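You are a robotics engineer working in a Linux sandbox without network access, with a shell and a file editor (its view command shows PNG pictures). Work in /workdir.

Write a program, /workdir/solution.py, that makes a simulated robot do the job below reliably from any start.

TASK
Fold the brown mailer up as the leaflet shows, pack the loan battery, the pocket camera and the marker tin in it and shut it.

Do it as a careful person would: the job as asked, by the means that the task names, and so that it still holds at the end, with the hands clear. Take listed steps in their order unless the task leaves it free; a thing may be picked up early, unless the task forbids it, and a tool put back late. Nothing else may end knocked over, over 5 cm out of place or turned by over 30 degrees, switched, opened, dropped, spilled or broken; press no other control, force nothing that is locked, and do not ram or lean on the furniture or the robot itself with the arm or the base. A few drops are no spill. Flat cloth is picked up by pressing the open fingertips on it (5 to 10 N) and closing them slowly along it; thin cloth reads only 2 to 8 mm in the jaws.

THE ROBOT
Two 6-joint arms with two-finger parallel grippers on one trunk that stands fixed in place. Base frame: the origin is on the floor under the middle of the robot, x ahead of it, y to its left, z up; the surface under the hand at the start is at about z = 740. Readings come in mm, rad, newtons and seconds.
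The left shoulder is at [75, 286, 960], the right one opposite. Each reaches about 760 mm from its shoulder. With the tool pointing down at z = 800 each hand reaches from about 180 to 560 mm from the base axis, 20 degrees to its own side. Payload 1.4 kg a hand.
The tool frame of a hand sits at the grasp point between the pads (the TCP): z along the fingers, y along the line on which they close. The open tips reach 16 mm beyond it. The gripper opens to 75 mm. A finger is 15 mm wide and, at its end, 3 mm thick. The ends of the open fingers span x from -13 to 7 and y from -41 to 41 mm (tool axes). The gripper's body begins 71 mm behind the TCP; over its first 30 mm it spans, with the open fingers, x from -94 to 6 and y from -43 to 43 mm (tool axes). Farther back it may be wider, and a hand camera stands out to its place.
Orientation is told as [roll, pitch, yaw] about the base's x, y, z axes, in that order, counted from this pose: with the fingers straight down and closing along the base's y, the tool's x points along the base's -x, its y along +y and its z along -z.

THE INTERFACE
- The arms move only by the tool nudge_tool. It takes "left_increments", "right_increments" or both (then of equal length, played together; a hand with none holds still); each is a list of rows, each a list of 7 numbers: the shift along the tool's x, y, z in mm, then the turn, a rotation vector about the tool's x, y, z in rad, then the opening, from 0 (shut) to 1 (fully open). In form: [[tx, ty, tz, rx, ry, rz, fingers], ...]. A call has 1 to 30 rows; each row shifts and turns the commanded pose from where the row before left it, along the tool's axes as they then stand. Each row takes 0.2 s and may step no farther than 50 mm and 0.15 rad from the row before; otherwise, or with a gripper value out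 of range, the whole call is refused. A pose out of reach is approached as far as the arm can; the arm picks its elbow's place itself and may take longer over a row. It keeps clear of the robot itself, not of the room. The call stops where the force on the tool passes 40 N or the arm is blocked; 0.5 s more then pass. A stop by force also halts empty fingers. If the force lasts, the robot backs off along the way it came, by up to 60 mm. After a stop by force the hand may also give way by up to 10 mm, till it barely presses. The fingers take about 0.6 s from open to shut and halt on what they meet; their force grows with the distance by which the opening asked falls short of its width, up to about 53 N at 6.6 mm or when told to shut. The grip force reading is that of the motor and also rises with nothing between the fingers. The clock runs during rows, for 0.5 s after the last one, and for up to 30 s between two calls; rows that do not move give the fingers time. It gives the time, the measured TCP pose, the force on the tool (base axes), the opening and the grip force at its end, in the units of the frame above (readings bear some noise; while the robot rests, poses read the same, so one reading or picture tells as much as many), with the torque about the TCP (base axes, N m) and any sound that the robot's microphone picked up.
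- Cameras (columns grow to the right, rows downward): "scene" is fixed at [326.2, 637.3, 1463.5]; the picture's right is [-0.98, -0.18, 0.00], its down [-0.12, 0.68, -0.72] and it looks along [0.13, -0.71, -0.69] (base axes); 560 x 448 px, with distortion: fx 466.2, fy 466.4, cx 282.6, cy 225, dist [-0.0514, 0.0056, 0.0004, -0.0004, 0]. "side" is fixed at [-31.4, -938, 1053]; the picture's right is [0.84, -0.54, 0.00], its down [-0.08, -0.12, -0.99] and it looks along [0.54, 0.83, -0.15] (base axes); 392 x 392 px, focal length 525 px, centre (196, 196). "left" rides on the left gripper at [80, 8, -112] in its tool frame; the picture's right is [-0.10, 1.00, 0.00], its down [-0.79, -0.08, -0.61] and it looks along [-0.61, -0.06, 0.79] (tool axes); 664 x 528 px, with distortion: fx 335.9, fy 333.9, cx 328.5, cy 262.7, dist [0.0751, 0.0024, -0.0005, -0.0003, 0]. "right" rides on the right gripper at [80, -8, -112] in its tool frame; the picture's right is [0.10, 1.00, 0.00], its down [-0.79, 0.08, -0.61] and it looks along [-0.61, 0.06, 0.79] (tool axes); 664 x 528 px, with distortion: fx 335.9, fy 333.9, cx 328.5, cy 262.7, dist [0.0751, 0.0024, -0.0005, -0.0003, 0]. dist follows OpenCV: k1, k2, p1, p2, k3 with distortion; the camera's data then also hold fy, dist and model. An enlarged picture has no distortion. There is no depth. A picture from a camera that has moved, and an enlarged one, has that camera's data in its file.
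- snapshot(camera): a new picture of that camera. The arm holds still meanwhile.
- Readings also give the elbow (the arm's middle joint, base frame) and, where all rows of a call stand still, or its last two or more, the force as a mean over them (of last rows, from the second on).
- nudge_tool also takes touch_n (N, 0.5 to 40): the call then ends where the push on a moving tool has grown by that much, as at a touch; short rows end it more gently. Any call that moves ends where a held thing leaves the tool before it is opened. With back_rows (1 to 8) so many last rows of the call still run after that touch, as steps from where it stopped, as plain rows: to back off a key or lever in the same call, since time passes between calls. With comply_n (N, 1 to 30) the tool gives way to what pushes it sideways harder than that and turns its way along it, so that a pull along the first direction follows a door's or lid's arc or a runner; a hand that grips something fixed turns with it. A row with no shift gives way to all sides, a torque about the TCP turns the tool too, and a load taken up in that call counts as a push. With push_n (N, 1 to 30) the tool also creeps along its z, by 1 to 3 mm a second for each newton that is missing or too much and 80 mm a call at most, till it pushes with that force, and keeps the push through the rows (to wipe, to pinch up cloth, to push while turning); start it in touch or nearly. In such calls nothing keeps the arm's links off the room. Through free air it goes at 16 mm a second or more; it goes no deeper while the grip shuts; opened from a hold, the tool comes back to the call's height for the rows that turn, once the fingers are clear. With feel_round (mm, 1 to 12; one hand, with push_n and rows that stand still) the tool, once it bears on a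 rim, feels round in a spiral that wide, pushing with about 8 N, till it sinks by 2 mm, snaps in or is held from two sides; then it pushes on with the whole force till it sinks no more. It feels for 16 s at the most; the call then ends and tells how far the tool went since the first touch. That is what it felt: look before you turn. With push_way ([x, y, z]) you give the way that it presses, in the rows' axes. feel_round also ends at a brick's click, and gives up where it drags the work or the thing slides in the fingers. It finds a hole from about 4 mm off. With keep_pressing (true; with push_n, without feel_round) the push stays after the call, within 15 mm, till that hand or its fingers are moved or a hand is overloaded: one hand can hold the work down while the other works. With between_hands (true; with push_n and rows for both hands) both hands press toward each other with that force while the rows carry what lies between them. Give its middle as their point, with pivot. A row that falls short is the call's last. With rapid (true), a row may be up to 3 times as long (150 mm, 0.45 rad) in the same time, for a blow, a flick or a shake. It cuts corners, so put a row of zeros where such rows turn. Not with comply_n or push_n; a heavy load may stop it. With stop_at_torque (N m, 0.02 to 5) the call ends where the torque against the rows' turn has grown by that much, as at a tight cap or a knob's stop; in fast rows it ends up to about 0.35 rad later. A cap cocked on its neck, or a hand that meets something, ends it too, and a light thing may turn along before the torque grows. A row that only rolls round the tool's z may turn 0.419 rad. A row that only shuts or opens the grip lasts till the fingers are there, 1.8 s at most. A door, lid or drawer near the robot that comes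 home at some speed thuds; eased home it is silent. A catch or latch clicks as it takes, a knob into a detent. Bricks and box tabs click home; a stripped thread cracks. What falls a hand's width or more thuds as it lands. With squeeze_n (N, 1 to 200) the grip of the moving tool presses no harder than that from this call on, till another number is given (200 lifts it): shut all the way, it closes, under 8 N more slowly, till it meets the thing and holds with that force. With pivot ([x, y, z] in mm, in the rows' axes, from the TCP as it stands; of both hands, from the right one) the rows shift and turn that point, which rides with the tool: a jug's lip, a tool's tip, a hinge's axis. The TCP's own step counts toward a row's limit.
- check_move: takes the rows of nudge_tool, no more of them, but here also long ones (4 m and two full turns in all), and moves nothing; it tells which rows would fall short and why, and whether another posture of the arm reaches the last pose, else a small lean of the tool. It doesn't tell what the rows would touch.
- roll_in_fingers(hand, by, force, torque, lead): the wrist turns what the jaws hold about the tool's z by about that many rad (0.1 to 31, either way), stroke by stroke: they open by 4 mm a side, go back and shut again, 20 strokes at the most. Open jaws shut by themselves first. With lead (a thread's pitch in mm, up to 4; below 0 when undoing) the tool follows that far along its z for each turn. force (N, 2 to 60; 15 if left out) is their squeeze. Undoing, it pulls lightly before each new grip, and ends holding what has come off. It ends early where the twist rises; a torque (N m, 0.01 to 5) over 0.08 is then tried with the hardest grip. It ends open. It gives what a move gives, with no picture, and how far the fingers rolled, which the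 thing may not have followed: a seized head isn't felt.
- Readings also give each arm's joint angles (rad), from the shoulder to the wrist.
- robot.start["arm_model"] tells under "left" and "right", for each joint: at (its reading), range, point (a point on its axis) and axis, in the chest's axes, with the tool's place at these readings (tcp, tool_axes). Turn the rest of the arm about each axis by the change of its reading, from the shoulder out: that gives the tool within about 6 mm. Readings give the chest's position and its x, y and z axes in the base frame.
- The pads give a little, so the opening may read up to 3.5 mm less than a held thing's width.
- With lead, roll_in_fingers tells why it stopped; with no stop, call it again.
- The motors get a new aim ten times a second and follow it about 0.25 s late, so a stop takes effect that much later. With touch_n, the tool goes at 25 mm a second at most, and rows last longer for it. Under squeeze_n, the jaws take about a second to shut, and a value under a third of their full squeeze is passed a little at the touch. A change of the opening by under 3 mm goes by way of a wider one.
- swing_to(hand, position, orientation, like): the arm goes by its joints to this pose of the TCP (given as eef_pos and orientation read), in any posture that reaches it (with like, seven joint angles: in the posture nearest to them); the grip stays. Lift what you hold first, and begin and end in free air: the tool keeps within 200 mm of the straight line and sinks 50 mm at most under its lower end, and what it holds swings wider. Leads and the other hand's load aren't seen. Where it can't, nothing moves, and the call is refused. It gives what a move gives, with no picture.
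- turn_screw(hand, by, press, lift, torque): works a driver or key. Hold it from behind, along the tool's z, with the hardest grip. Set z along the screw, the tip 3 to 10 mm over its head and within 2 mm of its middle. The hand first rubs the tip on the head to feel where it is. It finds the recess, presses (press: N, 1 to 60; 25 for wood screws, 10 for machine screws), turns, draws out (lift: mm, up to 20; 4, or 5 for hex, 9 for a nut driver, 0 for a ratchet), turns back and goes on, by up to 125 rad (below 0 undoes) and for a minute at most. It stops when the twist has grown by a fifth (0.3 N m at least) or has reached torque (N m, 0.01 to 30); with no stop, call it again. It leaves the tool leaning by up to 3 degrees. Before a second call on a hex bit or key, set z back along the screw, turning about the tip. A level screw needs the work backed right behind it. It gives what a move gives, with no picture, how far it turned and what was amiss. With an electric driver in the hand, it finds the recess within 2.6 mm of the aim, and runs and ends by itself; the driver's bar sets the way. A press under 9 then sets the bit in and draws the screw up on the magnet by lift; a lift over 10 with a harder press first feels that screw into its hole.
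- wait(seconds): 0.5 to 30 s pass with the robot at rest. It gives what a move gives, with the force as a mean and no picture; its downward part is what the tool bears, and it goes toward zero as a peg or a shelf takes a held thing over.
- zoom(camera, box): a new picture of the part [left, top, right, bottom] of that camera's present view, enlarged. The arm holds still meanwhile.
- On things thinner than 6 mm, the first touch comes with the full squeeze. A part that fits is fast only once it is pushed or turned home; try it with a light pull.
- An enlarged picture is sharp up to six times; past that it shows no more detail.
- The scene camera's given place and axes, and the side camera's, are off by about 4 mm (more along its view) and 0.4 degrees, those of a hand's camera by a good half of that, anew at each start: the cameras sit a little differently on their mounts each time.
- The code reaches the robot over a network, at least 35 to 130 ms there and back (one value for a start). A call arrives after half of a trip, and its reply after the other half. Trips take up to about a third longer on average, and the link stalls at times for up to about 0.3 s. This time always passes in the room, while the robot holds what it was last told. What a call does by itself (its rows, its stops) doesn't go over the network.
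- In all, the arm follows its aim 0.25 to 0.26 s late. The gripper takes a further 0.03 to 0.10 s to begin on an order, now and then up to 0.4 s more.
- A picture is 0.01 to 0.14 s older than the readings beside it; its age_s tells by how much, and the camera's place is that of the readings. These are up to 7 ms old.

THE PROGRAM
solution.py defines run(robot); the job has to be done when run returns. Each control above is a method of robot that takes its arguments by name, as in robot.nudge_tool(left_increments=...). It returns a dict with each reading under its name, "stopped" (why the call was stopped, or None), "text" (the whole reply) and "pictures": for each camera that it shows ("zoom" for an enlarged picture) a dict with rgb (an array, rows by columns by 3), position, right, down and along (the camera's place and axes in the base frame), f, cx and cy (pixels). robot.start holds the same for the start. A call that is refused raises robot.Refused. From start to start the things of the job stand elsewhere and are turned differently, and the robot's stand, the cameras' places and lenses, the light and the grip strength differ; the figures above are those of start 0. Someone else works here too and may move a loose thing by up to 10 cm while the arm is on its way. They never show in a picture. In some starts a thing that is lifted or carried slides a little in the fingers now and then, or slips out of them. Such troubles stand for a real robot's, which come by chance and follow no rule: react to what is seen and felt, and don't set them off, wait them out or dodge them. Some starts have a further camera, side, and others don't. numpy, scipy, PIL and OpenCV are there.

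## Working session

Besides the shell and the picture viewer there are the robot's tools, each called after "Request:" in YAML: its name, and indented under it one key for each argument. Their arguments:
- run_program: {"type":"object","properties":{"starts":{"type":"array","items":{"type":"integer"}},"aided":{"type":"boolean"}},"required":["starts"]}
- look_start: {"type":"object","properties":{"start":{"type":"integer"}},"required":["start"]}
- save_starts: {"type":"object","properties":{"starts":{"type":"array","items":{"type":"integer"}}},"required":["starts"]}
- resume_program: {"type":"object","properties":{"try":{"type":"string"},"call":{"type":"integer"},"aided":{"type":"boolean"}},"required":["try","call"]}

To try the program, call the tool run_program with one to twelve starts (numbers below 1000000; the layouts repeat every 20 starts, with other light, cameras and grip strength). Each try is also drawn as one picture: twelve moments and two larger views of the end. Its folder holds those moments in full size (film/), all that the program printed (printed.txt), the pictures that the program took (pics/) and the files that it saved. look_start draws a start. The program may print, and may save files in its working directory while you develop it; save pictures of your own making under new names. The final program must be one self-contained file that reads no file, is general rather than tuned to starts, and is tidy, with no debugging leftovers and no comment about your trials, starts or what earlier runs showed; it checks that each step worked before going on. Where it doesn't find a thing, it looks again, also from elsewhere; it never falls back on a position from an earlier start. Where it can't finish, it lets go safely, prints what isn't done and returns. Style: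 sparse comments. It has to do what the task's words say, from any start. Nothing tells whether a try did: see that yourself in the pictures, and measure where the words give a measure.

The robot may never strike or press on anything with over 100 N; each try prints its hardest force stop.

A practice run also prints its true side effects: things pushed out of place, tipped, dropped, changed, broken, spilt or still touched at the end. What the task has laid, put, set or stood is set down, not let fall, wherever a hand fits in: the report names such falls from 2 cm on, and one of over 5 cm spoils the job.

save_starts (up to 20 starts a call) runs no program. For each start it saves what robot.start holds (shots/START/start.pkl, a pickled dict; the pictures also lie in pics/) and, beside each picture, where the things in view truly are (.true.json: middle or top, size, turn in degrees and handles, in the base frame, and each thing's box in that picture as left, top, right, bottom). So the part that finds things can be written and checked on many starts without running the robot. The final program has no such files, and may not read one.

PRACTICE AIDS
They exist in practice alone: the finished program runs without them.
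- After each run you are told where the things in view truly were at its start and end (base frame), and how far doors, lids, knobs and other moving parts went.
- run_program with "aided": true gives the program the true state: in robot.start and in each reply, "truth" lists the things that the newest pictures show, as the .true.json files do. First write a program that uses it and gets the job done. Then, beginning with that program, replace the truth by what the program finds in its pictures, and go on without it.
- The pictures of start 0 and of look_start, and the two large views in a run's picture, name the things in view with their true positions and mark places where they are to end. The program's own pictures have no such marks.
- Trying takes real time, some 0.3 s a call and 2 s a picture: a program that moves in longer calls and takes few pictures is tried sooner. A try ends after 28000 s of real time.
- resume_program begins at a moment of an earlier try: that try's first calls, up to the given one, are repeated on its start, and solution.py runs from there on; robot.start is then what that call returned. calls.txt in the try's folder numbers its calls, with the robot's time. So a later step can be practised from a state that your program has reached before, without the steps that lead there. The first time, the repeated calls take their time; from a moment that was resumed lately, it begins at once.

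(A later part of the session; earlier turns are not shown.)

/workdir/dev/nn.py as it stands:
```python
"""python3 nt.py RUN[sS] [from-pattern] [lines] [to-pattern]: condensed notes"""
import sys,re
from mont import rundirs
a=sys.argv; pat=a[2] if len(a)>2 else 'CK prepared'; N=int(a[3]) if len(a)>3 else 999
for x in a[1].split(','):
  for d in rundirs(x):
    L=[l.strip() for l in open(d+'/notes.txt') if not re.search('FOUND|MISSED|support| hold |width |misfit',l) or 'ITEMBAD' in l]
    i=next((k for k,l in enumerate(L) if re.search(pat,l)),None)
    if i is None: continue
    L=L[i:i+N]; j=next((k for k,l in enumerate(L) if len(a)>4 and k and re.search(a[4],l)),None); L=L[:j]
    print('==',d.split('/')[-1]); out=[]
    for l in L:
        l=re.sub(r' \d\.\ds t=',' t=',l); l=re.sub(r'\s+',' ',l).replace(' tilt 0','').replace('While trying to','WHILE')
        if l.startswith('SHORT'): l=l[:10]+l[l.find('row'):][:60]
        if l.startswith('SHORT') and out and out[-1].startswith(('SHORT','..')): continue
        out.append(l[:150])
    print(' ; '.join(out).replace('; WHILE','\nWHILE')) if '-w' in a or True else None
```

```bash
cd /workdir/dev; cat f_track.py; cat devtools.py; cat geo.py; cat t14.py; cat dry.py
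```

```text
# ---------------------------------------------------------------- following the mailer as it is folded

NAMES = list(PANELS)
CORNERS = np.array([np.vstack([p[3], np.repeat(p[3][-1:], 13 - len(p[3]), 0)]) for p in PANELS.values()])


def lineage(name):
    return [] if name is None else lineage(PANELS[name][0]) + [name]


def panel_edges():
    """Points along all outlines: place, outward normal, panel, and whether the card is cut there."""
    parts = [edge_samples(panel[3], 6) for panel in PANELS.values()]
    points, normals = (np.vstack(x) for x in zip(*parts))
    cut = ~np.any([inside(panel[3], points + 0.7 * normals) for panel in PANELS.values()], 0)
    return points + [0, 0, CARD / 2], normals, np.repeat(np.arange(len(parts)), [len(p[0]) for p in parts]), cut


EDGE_POINTS, EDGE_NORMALS, EDGE_PANEL, EDGE_CUT = panel_edges()
CARRIES = np.array([[a in lineage(b) for b in NAMES] for a in NAMES])


def first_hits(frames, eye, points):
    """How far along the line from the eye to each point (at 1) the nearest panel lies."""
    start = np.einsum('pk,pkj->pj', eye - frames[:, :3, 3], frames[:, :3, :3]) - [0, 0, CARD / 2]
    rays = (points - eye) @ frames[:, :3, :3]
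    t = -start[:, 2:] / (rays[..., 2] + 1e-9)
    x, y = start[:, :1] + t * rays[..., 0], start[:, 1:2] + t * rays[..., 1]
    low, high = CORNERS.min(1), CORNERS.max(1)
    p, n = np.nonzero((t > 0) & (x > low[:, :1]) & (x < high[:, :1]) & (y > low[:, 1:]) & (y < high[:, 1:]))
    a, b, x, y = CORNERS[p, :-1], CORNERS[p, 1:], x[p, n, None], y[p, n, None]
    b = np.concatenate([b[:, :-1], a[:, :1]], 1)
    rise = b[..., 1] - a[..., 1]
    hit = (((a[..., 1] > y) != (b[..., 1] > y))
           & (x < a[..., 0] + (y - a[..., 1]) * (b[..., 0] - a[..., 0]) / np.where(rise == 0, 1e-9, rise))).sum(1) % 2 == 1
    nearest = np.full(len(points), np.inf)
    np.minimum.at(nearest, n[hit], t[p, n][hit])
    return nearest


def edge_layers(view):
    """Per pixel: red tint, strength of lines, card, mat."""
    if not hasattr(view, 'layers'):
        smooth = cv2.GaussianBlur(view.rgb, (0, 0), 1.0)
        light = np.log(cv2.GaussianBlur(view.rgb[..., 1], (0, 0), 0.7) + 12)
        lines = cv2.GaussianBlur(np.hypot(*np.gradient(light)), (0, 0), 1.2)
        view.layers = np.dstack([np.clip(tints(view.rgb)[0], -0.55, 0.25), lines, is_card(smooth), is_mat(smooth)]).astype(np.float32)
    return view.layers


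def match_edges(view, frames, reach, chosen=slice(None)):
    """For the model's edges in view: point, panel, normal, how far out along it the edge shows, if found, if it could be."""
    eye, F = view.place[:3, 3], frames[EDGE_PANEL[chosen]]
    P = np.einsum('nij,nj->ni', F[:, :3, :3], EDGE_POINTS[chosen]) + F[:, :3, 3]
    out = np.einsum('nij,nj->ni', F[:, :3, :3], EDGE_NORMALS[chosen])
    along, distance = np.cross(F[:, :3, 2], out), np.linalg.norm(P - eye, axis=1)
    m = np.cross(P - eye, along) / distance[:, None]
    size = np.linalg.norm(m, axis=1)
    m *= (np.where((m * out).sum(1) < 0, -1, 1) / (size + 1e-9))[:, None]
    own, beyond = (first_hits(frames, eye, np.vstack([P - 0.3 * m, P + 3 * m])).reshape(2, -1) - 1) * distance
    outline = np.isinf(beyond)
    use = (own > -3) & (size > 0.3) & (outline | (EDGE_CUT[chosen] & (beyond > 4))) & ((P - eye) @ view.place[:3, 2] > 0.55 * distance)
    P, m, along, outline, F = (x[use] for x in (P, m, along, outline, F))
    if not len(P):
        return P, EDGE_PANEL[:0], m, np.zeros(0), np.zeros(0, bool), np.zeros(0, bool)
    step = max(0.4, reach / 20)
    side, half = int(round(max(2.4 / step, 2))), int(round(max(0.8 / step, 1)))
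    offsets = step * np.arange(-int(reach / step) - side, int(reach / step) + side + 1)
    uv = view.project(P + (outline * CARD / 2 * abs((m * F[:, :3, 2]).sum(1)))[:, None] * m)
    across, tangent = view.project(P + m) - view.project(P), view.project(P + along) - view.project(P)
    line = np.float32(uv[:, None] + across[:, None] * offsets[:, None])
    red, lines, card, mat = sum(cv2.remap(edge_layers(view), line + np.float32(k * tangent[:, None]), None, cv2.INTER_LINEAR)
                                for k in (-2, 0, 2)).transpose(2, 0, 1) / 3
    drop = (np.roll(red, half, 1) - np.roll(red, -half, 1))[:, side:-side] / 0.15
    ridge = (lines[:, side:-side] - (lines[:, :-2 * side] + lines[:, 2 * side:]) / 2) / 0.012
    score = np.where(outline[:, None], drop, ridge)
    valid = (card[:, :-2 * side] > 0.6) & (np.where(outline[:, None], mat, card)[:, 2 * side:] > 0.6) & (score > 1)
    valid[:, 1:-1] &= (score[:, 1:-1] >= score[:, :-2]) & (score[:, 1:-1] >= score[:, 2:])
    at, height = peaks(score, valid * np.exp(-0.7 * (offsets[side:-side] / reach) ** 2) * np.minimum(1, 4 / np.maximum(score, 1)))
    clear = (card + mat)[:, [0, -1]].min(1) > 0.6
    return P, EDGE_PANEL[chosen][use], m, offsets[side] + step * at, height > 0, clear & (outline | (card[:, -1] > 0.6))


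def stacked(place, angles):
    return place @ np.array(list(panel_frames(angles).values()))


def support(views, place, angles, chosen=slice(None), reach=2.4):
    """The numbers of model edge points that the pictures confirm and that they refute."""
    matches = [match_edges(view, stacked(place, angles), reach, chosen) for view in views]
    return sum(m[4].sum() for m in matches), sum((m[5] & ~m[4]).sum() for m in matches)


def lowest(name):
    return 0 if PANELS[name][0] == 'base' or 'top' in name else -25


def refine(views, place, angles, spreads, reaches, chosen=slice(None), slip=15.0):
    """Fits the place and the creases named in spreads to the edges; returns them with the standard errors."""
    free = [NAMES.index(name) for name in spreads]
    x0 = np.r_[place[:2, 3], np.degrees(yaw_of(place)), [angles.get(name, 0) for name in spreads]]
    x, prior = x0.copy(), np.diag(np.r_[slip, slip, slip / 2, list(spreads.values())] ** -2.0)
    for reach in reaches:
        frames = stacked(place, angles)
        P, panel, m, miss, found, _ = (np.concatenate(a) for a in zip(*[match_edges(view, frames, reach, chosen) for view in views]))
        P, panel, m, miss = P[found], panel[found], m[found], miss[found]
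        turns = [(place[:3, 3], UP, True)] + [(apply(frames[i], PANELS[NAMES[i]][1]), frames[i, :3, :3] @ PANELS[NAMES[i]][2],
                                               CARRIES[i, panel]) for i in free]
        J = np.column_stack([m[:, :2]] + [(np.cross(axis, P - at) * m).sum(1) * moved * np.pi / 180 for at, axis, moved in turns])
        step = np.zeros(len(x))
        for scale in np.array([0.8, 0.4, 0.25, 0.2]) * reach:
            weight = 0.25 / (1 + ((miss - J @ step) / max(scale, 0.6)) ** 2) / max(scale, 0.6) ** 2
            normal = J.T @ (J * weight[:, None]) + prior
            step = np.linalg.solve(normal, J.T @ (weight * miss) + prior @ (x0 - x))
        x = np.maximum(x + step, np.r_[[-np.inf] * 3, [lowest(name) for name in spreads]])
        place, angles = planar(x[0], x[1], np.radians(x[2])), {**angles, **dict(zip(spreads, x[3:]))}
    return place, angles, dict(zip(('x', 'y', 'yaw', *spreads), np.sqrt(np.diag(np.linalg.inv(normal)))))


def search(views, place, angles):
    """The place near a poor guess at which the most of the mailer falls on card."""
    points = np.vstack([apply(F, EDGE_POINTS[EDGE_PANEL == i][::4] - 4 * EDGE_NORMALS[EDGE_PANEL == i][::4])
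                        for i, F in enumerate(panel_frames(angles).values())])
    shifts = np.stack(np.meshgrid(*[np.arange(-120, 121, 8.0)] * 2, [0]), -1).reshape(-1, 3)
    maps = [edge_layers(view)[..., 2] - 2 * edge_layers(view)[..., 3] for view in views]
    best = (-np.inf, place)
    for yaw in np.radians(np.arange(-60, 61, 5)):
        turned = about(apply(place, points.mean(0)), yaw * UP) @ place
        P = apply(turned, points) + shifts[:, None]
        scores = sum(cv2.remap(m, np.float32(view.project(P)), None, cv2.INTER_NEAREST).mean(1) for m, view in zip(maps, views))
        scores = scores - np.linalg.norm(shifts, axis=1) / 2000 - abs(yaw) / 20
        best = max(best, (scores.max(), shifted(turned, shifts[scores.argmax()])), key=lambda x: x[0])
    return best[1]


def merit(views, place, angles, chosen=slice(None), reach=2.4):
    return np.dot(support(views, place, angles, chosen, reach), (1, -0.7))


def scan(views, place, angles, name, low, high):
    """The angle of a crease that fits the pictures best, and by how much it beats the present one."""
    chosen = CARRIES[NAMES.index(name), EDGE_PANEL] if 'outer' not in name or high > 40 else EDGE_PANEL == NAMES.index(name)
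    tries = np.r_[angles[name], np.arange(low, high + 1, 5.0)]
    scores = [merit(views, place, {**angles, name: a}, chosen, 4) - abs(a - angles[name]) / 30 for a in tries]
    return tries[np.argmax(scores)], max(scores) - scores[0]


def follow(views, place, angles, ranges, locked, wary=False):
    """The mailer's place and crease angles. Creases named in ranges are searched there; the rest stay near their values."""
    sure = ~CARRIES[[NAMES.index(name) for name in ranges if wary]].any(0)[EDGE_PANEL]
    place, angles, _ = refine(views, place, angles, {}, (30, 20, 12, 8, 5), sure)
    loose = {name: 3.0 for name in NAMES[1:] if abs(angles[name]) > 1 and name not in locked}
    for name, limits in ranges.items():
        angles, loose[name] = {**angles, name: scan(views, place, angles, name, *limits)[0]}, 8.0
    place, angles, _ = refine(views, place, angles, loose, (8, 5, 3, 2.4))
    doubted = {}
    for name in [name for name in NAMES[1:] if name not in locked and 'inner' not in name]:
        confirmed, refuted = support(views, place, angles, CARRIES[NAMES.index(name), EDGE_PANEL], 3)
        if refuted > 3 + 0.4 * confirmed:
            angle, gain = scan(views, place, angles, name, lowest(name), 150)
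            if gain > 7 + abs(angle - angles[name]) / 8:
                angles, doubted[name] = {**angles, name: angle}, 8.0
    return refine(views, place, angles, {**loose, **doubted}, (8, 5, 3, 2.4) if doubted else (2.4,))


def track(views, place, angles, ranges, locked):
    """Follows the mailer from where it was. If the pictures do not bear that out, it may have moved far or tipped onto its lid."""
    def guesses():
        yield place, angles, False
        yield place, angles, True
        for guess in [angles, {**angles, **{name: np.mean(limits) for name, limits in ranges.items()}}][:1 + bool(ranges)]:
            if 10 < guess['back'] < 55:
                yield place, {**guess, 'base': guess['back']}, False
            yield search(views, place, guess), guess, True
    fits = []
    for start, guess, wary in guesses():
        fit = follow(views, start, guess, ranges, locked, wary)
        confirmed, refuted = support(views, *fit[:2])
        note('support', confirmed, refuted)
        fits.append((confirmed - 0.7 * refuted - 6 * len(fits), fit))
        if confirmed > 30 + 1.8 * refuted:
            break
    place, angles, errors = max(fits, key=lambda fit: fit[0])[1]
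    return place, {name: angles[name] for name in NAMES[1:]}, errors
import pickle, time, os, copy, glob
np.set_printoptions(precision=1,suppress=True,linewidth=200)
DRY=False; SHOW=True; HELP=False
_print=print
def print(*a,**k):
    if '/runs/' not in os.getcwd(): return _print(*a,**k)
    with open('notes.txt','a') as o: _print(*a,file=o)
    if str(a[0]).startswith(('END','FAILED')): _print(*a)
class Spy:
    """dev wrapper: counts calls, logs pictures and replies"""
    def __init__(s,robot,n=0):
        s.r=robot; s.start=robot.start; s.Refused=robot.Refused; s.n=n; s.tag=''; s.truth={}; s.note(robot.start); s.k=0; s.t=0
    def note(s,r):
        for t in r.get('truth') or []: s.truth[t['name']]=dict(t,n=s.n)
    def __getattr__(s,k):
        def f(**a):
            r=getattr(s.r,k)(**a); s.n+=1; s.note(r); s.t=r.get('time',s.t)
            with open('calls.pk','ab') as o: pickle.dump((s.n,k,a,{x:y for x,y in r.items() if x not in('pictures','truth')}),o)
            for c,p in r.get('pictures',{}).items():
                p=dict(p,rgb=cv2.imencode('.jpg',p['rgb'],[cv2.IMWRITE_JPEG_QUALITY,97,cv2.IMWRITE_JPEG_SAMPLING_FACTOR,cv2.IMWRITE_JPEG_SAMPLING_FACTOR_444])[1])
                with open('log.pk','ab') as o: pickle.dump(dict(cam=a.get('camera',c),pic=p,tag=f'{s.n} {s.tag}',truth=r.get('truth'),n=s.n),o)
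                s.k+=1
            if r.get('heard'): print('   HEARD',s.n,r['heard'])
            for l in r.get('text','').split('\n'):
                if 'out of reach' in l: print('   SHORT',s.n,l[:200])
            return r
        return f
SPY=[None]
def note(*a):
    if not DRY: print('  ',SPY[0].n if SPY[0] else '',*a)
_look=Rig.look
def look(self,*a):
    v=_look(self,*a); v.n=self.robot.n; v.camera=a[0]
    with open('views.pk','ab') as o: pickle.dump((v.n,v.place,self.gains[a[0]]),o)
    return v
Rig.look=look
def freeze(o):
    if type(o).__name__ in ('Arm','Table'): return ('@',type(o).__name__,freeze(o.__dict__))
    if type(o).__name__ in ('Rig','Spy'): return ('@@',)
    if isinstance(o,dict): return {k:freeze(v) for k,v in o.items() if k!='pictures'}
    if isinstance(o,(list,tuple)): return type(o)(freeze(v) for v in o)
    return o
def thaw(o,rig):
    if isinstance(o,tuple) and len(o) and isinstance(o[0],str) and o[0]=='@':
        c=globals()[o[1]]; x=c.__new__(c); x.__dict__.update(thaw(o[2],rig)); return x
    if isinstance(o,tuple) and len(o) and isinstance(o[0],str) and o[0]=='@@': return rig
    if isinstance(o,dict): return {k:thaw(v,rig) for k,v in o.items()}
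    if isinstance(o,(list,tuple)): return type(o)(thaw(v,rig) for v in o)
    return o
def rundir(r):
    r=str(r).split('s'); return sorted(glob.glob(f'/workdir/runs/{int(r[0]):03d}_start'+(r[1] if r[1:] else '*')))[0]
def save(b,name=''):
    if DRY: return
    rig=b.rig; pickle.dump((rig.robot.n,freeze(rig.__dict__),freeze({k:v for k,v in b.__dict__.items() if k!='rig'}),rig.robot.truth),open(f'ck_{rig.robot.n}.pkl','wb'))
    if name: print('CK',name,rig.robot.n,'t',rig.reply['time'])
def resume(robot,run,call):
    n,d,more,*truth=pickle.load(open(f'{rundir(run)}/ck_{call}.pkl','rb')); rig=Rig.__new__(Rig); rig.__dict__.update(thaw(d,rig)); rig.robot=SPY[0]=Spy(robot,n)
    if truth: rig.robot.truth=truth[0]
    b=Bench(rig,None); b.__dict__.update(thaw(more,rig)); return b
TN={'base':'','front':'front wall','back':'back wall','lid':'lid','tuck':'tuck flap'}
for _m,_s in(('+','right'),('-','left')):
    for _a,_b in (('front ear','front ear'),('back ear','back ear'),('outer','outer wall'),('top','wall top'),('inner','inner wall'),('wing','lid wing')): TN[_a+_m]=_s+' '+_b
TITEM={'battery':'loan battery','camera':'pocket camera','tin':'marker tin'}
def tangles(spy,age=10**6):
    return {k:spy.truth['brown mailer '+n]['now'] for k,n in TN.items() if n and 'brown mailer '+n in spy.truth and spy.truth['brown mailer '+n]['n']>=spy.n-age}
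def tplace(spy,name='brown mailer'):
    t=spy.truth[name]; return planar(*t['centre'][:2],np.radians(t['yaw']))
def short(k): return k.replace('front ear','fe').replace('back ear','be').replace('outer','o').replace('inner','i').replace('top','t').replace('wing','w').replace('front','F').replace('back','B')
LAST={}
def changed(a):
    s=' '.join(f'{short(k)}={v:.0f}' for k,v in a.items() if abs(v-LAST.get(k,0))>1.5)
    LAST.update({k:v for k,v in a.items() if abs(v-LAST.get(k,0))>1.5}); return s
def show(b,tag,cam='scene'):
    if DRY or not SHOW: return
    rig=b.rig; spy=rig.robot; spy.tag=str(tag)
    if cam=='scene': rig.look('scene',apply(b.place,[0,30,40]),230)
    else: rig.look(cam)
    spy.tag=''; t=spy.truth.get('brown mailer'); pos=''
    if t and t['n']==spy.n and hasattr(b,'off'):
        d=difference(inv(b.place)@b.off@tplace(spy)); pos=f"| {d[0]:.0f},{d[1]:.0f},{np.degrees(d[5]):.0f} tilt {t['tilt']}"
    print(f"   {spy.n} {tag}: ",changed(tangles(spy,0)),pos)
_track=track
def track(views,place,angles,ranges,locked):
    spy=SPY[0]; t0=time.process_time(); p,a,e=_track(views,place,angles,ranges,locked); b=BENCH[0]
    with open('tracks.pk','ab') as o: pickle.dump(dict(ns=[v.n for v in views],place=place,angles=angles,ranges=ranges,locked=list(locked),off=getattr(b,'off',None),truth=dict(spy.truth)),o)
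    if 'brown mailer' not in spy.truth or not hasattr(b,'off'):
        print(f'  {spy.n} SEE',changed(a),np.r_[p[:2,3],np.degrees(yaw_of(p))]); return p,a,e
    T=b.off@tplace(spy); d=difference(inv(T)@p); ta=tangles(spy,len(views)); m=difference(inv(place)@T)
    def merged(x): return {k:(v+x.get('inner'+k[3:],0) if k[:3]=='top' else v) for k,v in x.items() if k[:5]!='inner' and k not in locked}
    err={k:merged(a)[k]-v for k,v in merged({k:v for k,v in tangles(spy).items()}).items() if k in ta}
    bad=np.hypot(*d[:2])>4 or abs(d[5])>.035 or any(abs(x)>7 for x in err.values())
    print(f'  {spy.n} SEE',changed(ta),f'| moved {m[0]:.0f},{m[1]:.0f},{np.degrees(m[5]):.0f} | err {d[0]:.1f},{d[1]:.1f},{np.degrees(d[5]):.1f}',' '.join(f'{short(k)}:{x:+.0f}' for k,x in err.items() if abs(x)>2.5),f'{time.process_time()-t0:.1f}s t={spy.t:.0f}','TRACKBAD' if bad else '')
    if bad and HELP: return T,{**a,**{k:v for k,v in ta.items() if k not in locked}},e
    return p,a,e
BENCH=[None]
_init=Bench.__init__
def init(self,*a): _init(self,*a); BENCH[0]=self
Bench.__init__=init
_inspect=Bench.inspect
def inspect(self,*a,**k):
    if DRY:
        for s in HAND:
            if s not in self.holds: self.watch(s)
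        return
    _inspect(self,*a,**k); save(self)
Bench.inspect=inspect
def anchor(b):
    if 'brown mailer' in SPY[0].truth: b.off=b.place@inv(tplace(SPY[0])); note('off',difference(b.off)*[1,1,1,57,57,57])
def fresh(robot):
    SPY[0]=Spy(robot); return SPY[0]

def tthing(name):
    spy=SPY[0]; b=BENCH[0]
    if TITEM[name] not in spy.truth: return None
    T=tplace(spy,TITEM[name])@(planar(0,0,-np.pi/2,0)@pose(p=[-9,0,0]) if name=='camera' else np.eye(4))
    return getattr(b,'off',np.eye(4))@T
_find=find_thing
def find_thing(b,view,name,*a):
    f=_find(b,view,name,*a); T=tthing(name); spy=SPY[0]
    if T is None:
        if f is not None: print('  ',view.n,'FOUND',name,f[0][:2,3],round(f[1],2))
        return f
    uv=view.project(T[:3,3]); inview=(uv>25).all() and (uv<np.array(view.rgb.shape[1::-1])-25).all()
    if f is None:
        if inview: print('  ',view.n,'MISSED',name,view.camera,uv)
    else:
        d=difference(inv(T)@f[0]); a=np.degrees(d[5]); a={'tin':0,'battery':(a+90)%180-90,'camera':a}[name]
        print('  ',view.n,'FOUND',name,view.camera,d[:2],round(a),round(f[1],2),f[2] if f[2]!=THINGS[name][0] else '','ITEMBAD' if np.hypot(*d[:2])>6 or abs(a)>8 else '')
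    return f
def guarded(f):
    import traceback
    try: f()
    except (Unfinished,Mishap) as e: print('FAILED',str(e)[:80],'<'.join(x.name for x in traceback.extract_tb(e.__traceback__)[::-1][:5]))
    print('END t',SPY[0].t,'calls',SPY[0].n,'cpu',round(time.process_time()))
from scipy.spatial import ConvexHull, cKDTree
def _hull(P,step):
    P=np.array(P,float); h=ConvexHull(P); out=[P[h.vertices]]
    for s in h.simplices:
        a,b,c=P[s]; n=int(max(np.linalg.norm(a-b),np.linalg.norm(a-c),np.linalg.norm(b-c))/step*1.5)+1
        out.append([a+(b-a)*i/n+(c-a)*j/n for i in range(n+1) for j in range(n+1-i)])
    S=np.vstack(out); _,i=np.unique(np.round(S/step),axis=0,return_index=True)
    return P,h.simplices,np.vstack([P[h.vertices],S[i]])
def _box(x,y,z): return [(a,b,c) for a in x for b in y for c in z]
def _cyl(a,b,r):
    a,b=np.array(a,float),np.array(b,float); R=tool_axes(b-a,[.3,.5,.8]); t=np.arange(10)*np.pi/5
    ring=np.c_[np.cos(t),np.sin(t),0*t]@R.T*r; return np.vstack([a+ring,b+ring])
_S=[(15.6,-6,2.4),(12,-10,3.8),(-10,-32,7.7),(-40,-62,20),(-58,-90,30),(-68,-90,30)]
FING=[_hull(_box((a[1],6),(0,a[2]),(a[0],))+_box((b[1],6),(0,b[2]),(b[0],)),st) for a,b,st in zip(_S,_S[1:],(2,4,6,8,10))]
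TOOLP={'body':_hull(_box((-94,6),(-43,43),(-71,-86)),10),'body2':_hull(_box((-85,-10),(-30,30),(-86,-105)),12),'motor':_hull(_cyl((-44,0,-86),(-44,0,-200),30),12),
 'stick':_hull(_box((-20,80),(-8,8),(-115,-126)),10),'cam':_hull(_box((68,106),(-24,24),(-102,-138)),10)}
LINKS={(3,'j5'):_hull(_cyl((30,0,-74),(92,0,-74),32),14),(3,'j4'):_hull(_cyl((0,-40,0),(0,40,0),34),14),(3,'l4'):_hull(_box((0,50),(-28,28),(-70,10)),14),
 (2,'fore'):_hull(_cyl((0,0,55),(245,0,60),38),18),(1,'upper'):_hull(_cyl((0,0,0),(0,0,280),45),22)}
def bodies(hand,T,grip):
    q,m=inverse(hand,T); F=chain(hand,q); out=[]
    for s in (1,-1):
        M=T@pose(np.diag([1.,s,1]),[0,s*37.5*grip,0])
        out+=[('finger' if i>1 else 'tip',M,h) for i,h in enumerate(FING)]
    out+=[(k,T,h) for k,h in TOOLP.items()]+[(k,F[i],h) for (i,k),h in LINKS.items()]
    return out,m
def cloud(hand,T,grip):
    b,m=bodies(hand,T,grip)
    return np.vstack([apply(M,h[2]) for _,M,h in b]),np.concatenate([[k]*len(h[2]) for k,_,h in b]),m
def panel_dist(P,outline):
    a=outline; d=np.roll(outline,-1,0)-a
    t=np.clip(((P[:,None,:2]-a)*d).sum(2)/(d*d).sum(1),0,1); e=np.linalg.norm(P[:,None,:2]-a-t[...,None]*d,axis=2).min(1)
    return np.hypot(np.where(inside(outline,P),0,e),P[:,2]-CARD/2)-CARD/2
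def clear(hands,B=None,ang={},edge=None,lim=12):
    """hands: {hand:(T,grip)} -> text of near things"""
    C={h:cloud(h,*x) for h,x in hands.items()}; out={}
    for h,(P,k,m) in C.items():
        out[h[0]+':reach']=(m*100,'')
        nt=k!='tip'; i=P[nt,2].argmin(); out[h[0]+':table']=(P[nt,2][i]-TABLE,k[nt][i])
        nu=k!='upper'; d=np.linalg.norm(np.maximum(np.abs(P[nu]-[0,0,830])-[165,430,30],0),axis=1); out[h[0]+':shelf']=(d.min(),k[nu][d.argmin()])
        if edge is not None:
            d=((edge+440+(P[:,2]-TABLE)*.45)-P[:,0])*.9; out[h[0]+':leaflet']=(d.min(),k[d.argmin()])
        if B is not None:
            near=P[:,2]<TABLE+260; Q=apply(inv(B),P[near])
            for n,F in panel_frames(ang).items():
                L=apply(inv(F),Q); ok=abs(L[:,2])<lim+2
                if ok.any(): d=panel_dist(L[ok],PANELS[n][3]); out[h[0]+':'+n]=(d.min(),k[near][ok][d.argmin()])
    if len(C)==2:
        (P,k,_),(Q,l,_)=C.values(); d,j=cKDTree(P).query(Q,distance_upper_bound=60); i=d.argmin()
        if d[i]<60: out['arms']=(d[i]-3,k[j[i]]+'/'+l[i])
    return {n:x for n,x in out.items() if x[0]<lim}
def ctext(c): return ' '.join(f'{n}={d:.0f}({k})' for n,(d,k) in c.items())
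def draw(hands,B=None,ang={},eye=(-1,.6,.9),at=None,size=420,span=520,label=''):
    R=tool_axes(-np.array(eye,float),np.cross(-np.array(eye,float),UP)); at=B[:3,3]+[0,0,70] if at is None else at; faces=[]
    def add(P,col):
        n=np.cross(P[1]-P[0],P[2]-P[0]); n/=np.linalg.norm(n)+1e-9; Q=(P-at)@R
        faces.append((Q,np.array(col)*(.55+.45*abs(n@unit([.3,.5,.8])))))
    for h,(T,g) in hands.items():
        for k,M,(P,S,_) in bodies(h,T,g)[0]:
            P=apply(M,P)
            for s in S: add(P[s],(120,120,200) if h=='left' else (200,110,110))
    polys=[]
    if B is not None:
        for n,F in panel_frames(ang).items():
            o=PANELS[n][3]; P=apply(B@F,np.c_[o,0*o[:,0]+.8]); add(P[[0,len(P)//3,2*len(P)//3]+[]],(215,175,120)); faces[-1]=((P-at)@R,faces[-1][1]); polys.append(len(faces)-1)
    im=np.full((size,size,3),(90,140,135),'u1'); zb=np.full((size,size),1e9); yy,xx=np.mgrid[:size,:size]
    for i,(Q,col) in enumerate(faces):
        uv=Q[:,:2]*size/span+size/2; lo=np.clip(uv.min(0).astype(int),0,size); hi=np.clip(uv.max(0).astype(int)+2,0,size)
        if (hi<=lo).any(): continue
        m=np.zeros((hi[1]-lo[1],hi[0]-lo[0]),'u1'); pts=np.int32(uv-lo); cv2.fillPoly(m,[pts],1)
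        if i in polys: cv2.polylines(m,[pts],True,2)
        c=np.linalg.lstsq(np.c_[uv,np.ones(len(uv))],Q[:,2],rcond=None)[0]; sl=np.s_[lo[1]:hi[1],lo[0]:hi[0]]
        z=np.clip(c[0]*xx[sl]+c[1]*yy[sl]+c[2],Q[:,2].min(),Q[:,2].max())-(m==2); ok=(m>0)&(z<zb[sl]); zb[sl][ok]=z[ok]; im[sl][ok]=col; im[sl][ok&(m==2)]=(60,40,20)
    cv2.putText(im,label,(4,14),0,.45,(255,255,0),1); return im
def sheet(ims,cols,path='/workdir/pics/m.png'):
    ims=list(ims)
    while len(ims)%cols: ims.append(np.zeros_like(ims[0]))
    cv2.imwrite(path,np.vstack([np.hstack(ims[i:i+cols]) for i in range(0,len(ims),cols)])[:,:,::-1])
exec(open('/workdir/dev/off.py').read())
def worst_of(spot,att,grip,others,lifts,states):
    worst=(99,'')
    for s,xc in ((1,390),(-1,425)):
      b=Bench(None,planar(xc,10,-np.pi/2)); m=MARK[s]
      H=b.tip(s,(*spot,CARD+1),att,PAD)
      for ang in states(m):
        for z in lifts:
          for k,v in clear({HAND[s]:(shifted(H,z*UP),grip)},b.place,ang,None,25).items():
            if k[2:] not in('outer'+m,'table','base'): worst=min(worst,(v[0]+z/15,k+' '+v[1]+str(z)))
      for f in others:
        c=clear({HAND[s]:(H,grip),HAND[-s]:f(b,-s)},None,{},None,25)
        if 'arms' in c: worst=min(worst,(c['arms'][0]-5,'arms '+c['arms'][1]))
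    return round(worst[0]),worst[1]
st=lambda m:[{'front':92,'back':91,'lid':8,'top'+m:28},{'front':90,'back':91,'lid':8,'top'+m:28,'front ear'+m:88,'back ear'+m:88}]
for spot in ((100,5),(100,0),(100,-4)):
    print([(spot,l,worst_of(spot,(0,l,0),.92,[],(0,75),st)) for l in (33,37,41)])
oth=[lambda b,s,k=k,sp=sp:(lambda r:(r[0],r[1]))(rolling(b,s,*k,sp)) for k,sp in(((90,60,10),None),((90,62,10),20),((90,120,11),3.5))]
st=lambda m:[{'front':90,'back':91,'lid':8,'front ear+':88,'back ear+':88,'front ear-':88,'back ear-':88}]
res=[(worst_of(spot,att,0,oth,(0,90),st),spot,att) for spot in ((42,-3),(42,-10),(34,-8)) for att in ((60,35,5),(52,35,5),(45,35,0),(52,35,-15),(45,35,15),(52,40,5),(45,40,5))]
print(res[0]); print(sorted(res)[::-1][:6])
"""python3 dry.py xc yc yaw lim [draw calls]: runs the folding without the robot and lists tight clearances"""
import sys; exec(open("/workdir/dev/off.py").read())
DRY=True; LOG=[]; LIM=6; LOW=np.full((200,260),999.); QUIET=False; SKIP=('table',)
def play(self,paths,**o):
    n=max(map(len,paths.values())); b=BENCH[0]; worst={}; line=sys._getframe(1); names=[]
    while line: names.append(line.f_code.co_name); line=line.f_back
    for i in range(n):
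        for h,p in paths.items(): self[h].row(*p[min(i,len(p)-1)]); self[h].q=self[h].aim
        if i%2==0 or i==n-1:
            hands={h:(self[h].target,self[h].grip) for h in HANDS}
            for h in paths:
                Q=apply(inv(b.place),cloud(h,*hands[h])[0]); Q=Q[(Q[:,2]<90)&(abs(Q[:,0])<640)&(abs(Q[:,1])<490)]
                np.minimum.at(LOW,(np.int32(Q[:,1]/5+100),np.int32(Q[:,0]/5+130)),Q[:,2])
            for k,(d,w) in clear(hands,b.place,b.angles,getattr(b,'edge',None),LIM).items():
                if w=='tip' or (k[0] not in [h[0] for h in paths] and k!='arms'): continue
                if QUIET and not any(x in k for x in QUIET): continue
                if d<worst.get(k,(99,))[0]: worst[k]=(d,f'{w}@{i}')
    if BEHIND and len(paths)==1:
        ang,fixed=BEHIND[-1]; h=[x for x in HANDS if x not in paths][0]
        for k,(d,w) in clear({h:hands[h]},b.place@inv(panel_frames(ang)[fixed]),{**b.angles,**ang},None,LIM+4).items():
            if w!='tip' and k[2:] not in('table','reach','shelf') and not QUIET: worst['HELD '+k]=(d,w)
    BEHIND.clear()
    LOG.append((hands,b.place,dict(b.angles)))
    if worst: print(len(LOG)-1,'<'.join(x for x in names[:5] if x not in('move','go','run','<module>','<lambda>','ensure','_inspect')),n,ctext(worst))
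    self.rows=getattr(self,'rows',0)+n+3; self.clicks+=1
BEHIND=[]; _behind=Bench.behind
def behind(self,s,panel,angles,spot,att,force=0.,fixed='base',face=-1):
    BEHIND.append((angles,fixed)); return _behind(self,s,panel,angles,spot,att,force,fixed,face)
Bench.behind=behind
def wait(self,s): self.rows+=s*5
Rig.settle=lambda s,h:None; Rig.play=play; Rig.wait=wait; Rig.width=lambda s,h:max(1.5,75*s[h].grip)
def drybench(xc,yc,yaw=-90):
    st=pickle.load(open('/workdir/shots/7/start.pkl','rb')); Fake.start=st; rig=Rig(Fake()); b=Bench(rig,planar(xc,yc,np.radians(yaw))); b.edge=xc-(150 if xc<410 else 100)
    for h in HANDS: rig[h].aim=rig[h].q=rig[h].solve(parked(h))[0]; rig[h].command=parked(h)
    return b
if __name__=='__main__':
    b=drybench(*map(float,sys.argv[1:4])); LIM=float(sys.argv[4])
    if LIM<0: LIM=-LIM; QUIET=('reach','shelf','leaflet','arms')
    sd=int(os.environ.get('S',1)); b.inspect(); fold_back(b,sd); b.home=planar(max(405,min(b.place[0,3],417)),b.place[1,3],-np.pi/2); b.edge=b.place[0,3]-(150 if b.place[0,3]<410 else 100); b.angles['top'+MARK[-sd]]=21
    fold_front_and_ears(b,sd); b.angles.update(front=88,back=88); fold_sides(b,sd); np.save('low.npy',LOW); b.inspect(); shut(b,sd)
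    print(len(LOG),'calls',b.rig.rows*.2,'s')
    if len(sys.argv)>5: sheet([draw(*LOG[i],label=str(i),size=360,span=560) for i in eval(sys.argv[5])],4)
```

```bash
cd /workdir/dev; python3 nn.py 61s34 "fold the tuck" 24; ls ../runs/061_start34/ck_4[4-9]* ; python3 nn.py 61s25 "fold the tuck" 12; python3 nn.py 61s27 "fold the tuck" 12; cat off.py
```

```text
== 061_start34
452 STEP fold the tuck flap ; 456 pinched 1.3: | 1,1,-0 ; 458 tuck over: lid=-2 tuck=84 | 1,1,-0 ; 464 SEE B=84 lid=2 | moved -0,1,-0 | err 0.4,-0.5,0.5 B:+3 lid:-5 w-:+4 t=920 ; 470 SEE tuck=44 t-=92 | moved 1,0,-0 | err -0.5,-1.5,0.1 w-:+3 t=927 ; 470 STEP lower the lid ; 474 tuck over: B=91 lid=7 tuck=117 | -1,2,-0 tilt 2 ; 479 lid 30: lid=33 tuck=113 | -1,2,-0 ; 481 lid 55: lid=62 tuck=92 | -3,10,4 ; 483 lid 74: lid=78 tuck=82 | -4,12,4 ; 486 pressed: lid=87 tuck=32 | -4,12,4 ; 489 released: F=92 lid=65 tuck=52 | -3,12,5 ; 495 SEE lid=54 | moved -9,14,2 | err 0.2,-2.1,0.3 w-:+3 t=1005 ; FAILED could not lower the lid ensure<shut<fold_and_pack<job<guarded ; END t 1005.0 calls 495 cpu 26
../runs/061_start34/ck_441.pkl
../runs/061_start34/ck_452.pkl
../runs/061_start34/ck_464.pkl
../runs/061_start34/ck_470.pkl
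../runs/061_start34/ck_495.pkl
== 061_start25
524 STEP fold the tuck flap ; 528 pinched 1.3: | 1,0,-1 ; 530 tuck over: lid=-1 tuck=85 | 1,1,-1 ; 536 SEE B=85 lid=2 | moved 1,0,-1 | err -1.2,0.5,0.9 w-:+4 t=1073 ; 542 SEE tuck=47 t-=90 | moved 1,-1,-1 | err -0.6,-0.3,0.6 t=1080 ; 542 STEP lower the lid ; 546 tuck over: B=91 lid=8 tuck=100 | -2,8,0 ; 551 lid 30: lid=39 tuck=84 | -3,11,1 ; 553 lid 55: lid=64 tuck=72 | -5,16,3 ; 555 lid 74: lid=80 tuck=68 | -5,17,3 ; 558 pressed: lid=88 tuck=1 | -5,17,3 ; 561 released: F=84 lid=66 tuck=20 | -5,17,3
== 061_start27
463 STEP fold the tuck flap ; 467 pinched 1.5: | 1,0,1 ; 469 tuck over: lid=-2 tuck=83 | 1,0,1 ; 475 SEE lid=1 tuck=46 | moved 1,0,1 | err -0.8,0.6,-0.8 tuck:+3 t=908 ; 481 SEE t-=91 | moved 1,-1,1 | err -0.8,0.6,-0.4 t=914 ; 481 STEP lower the lid ; 485 tuck over: B=91 lid=14 tuck=48 | -2,7,2 ; 490 lid 30: lid=42 | -2,7,2 ; 492 lid 55: lid=67 | -2,7,1 ; 494 lid 74: lid=86 tuck=46 | -2,7,1 ; 497 pressed: tuck=25 | -2,7,2 ; 500 released: lid=67 tuck=41 | 0,7,2
import sys; sys.path.insert(0,'/workdir/dev')
exec(open('/workdir/dev/lib.py').read()); exec(open('/workdir/dev/devtools.py').read())
from mont import mont, stream, logs
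class Fake:
    start={}; Refused=Exception
def calls(r): return stream(rundir(r)+'/calls.pk')
def views_of(r):
    meta={n:(p,g) for n,p,g in stream(rundir(r)+'/views.pk')}; L={l['n']:l for l in stream(rundir(r)+'/log.pk')}
    def get(n):
        l=L[n]; v=View(dict(l['pic'],rgb=cv2.imdecode(l['pic']['rgb'],1)),*meta[n]); v.camera=l['cam']; v.n=n; v.truth=l['truth']; return v
    get.all=L; return get
exec(open('/workdir/dev/geo.py').read())
```

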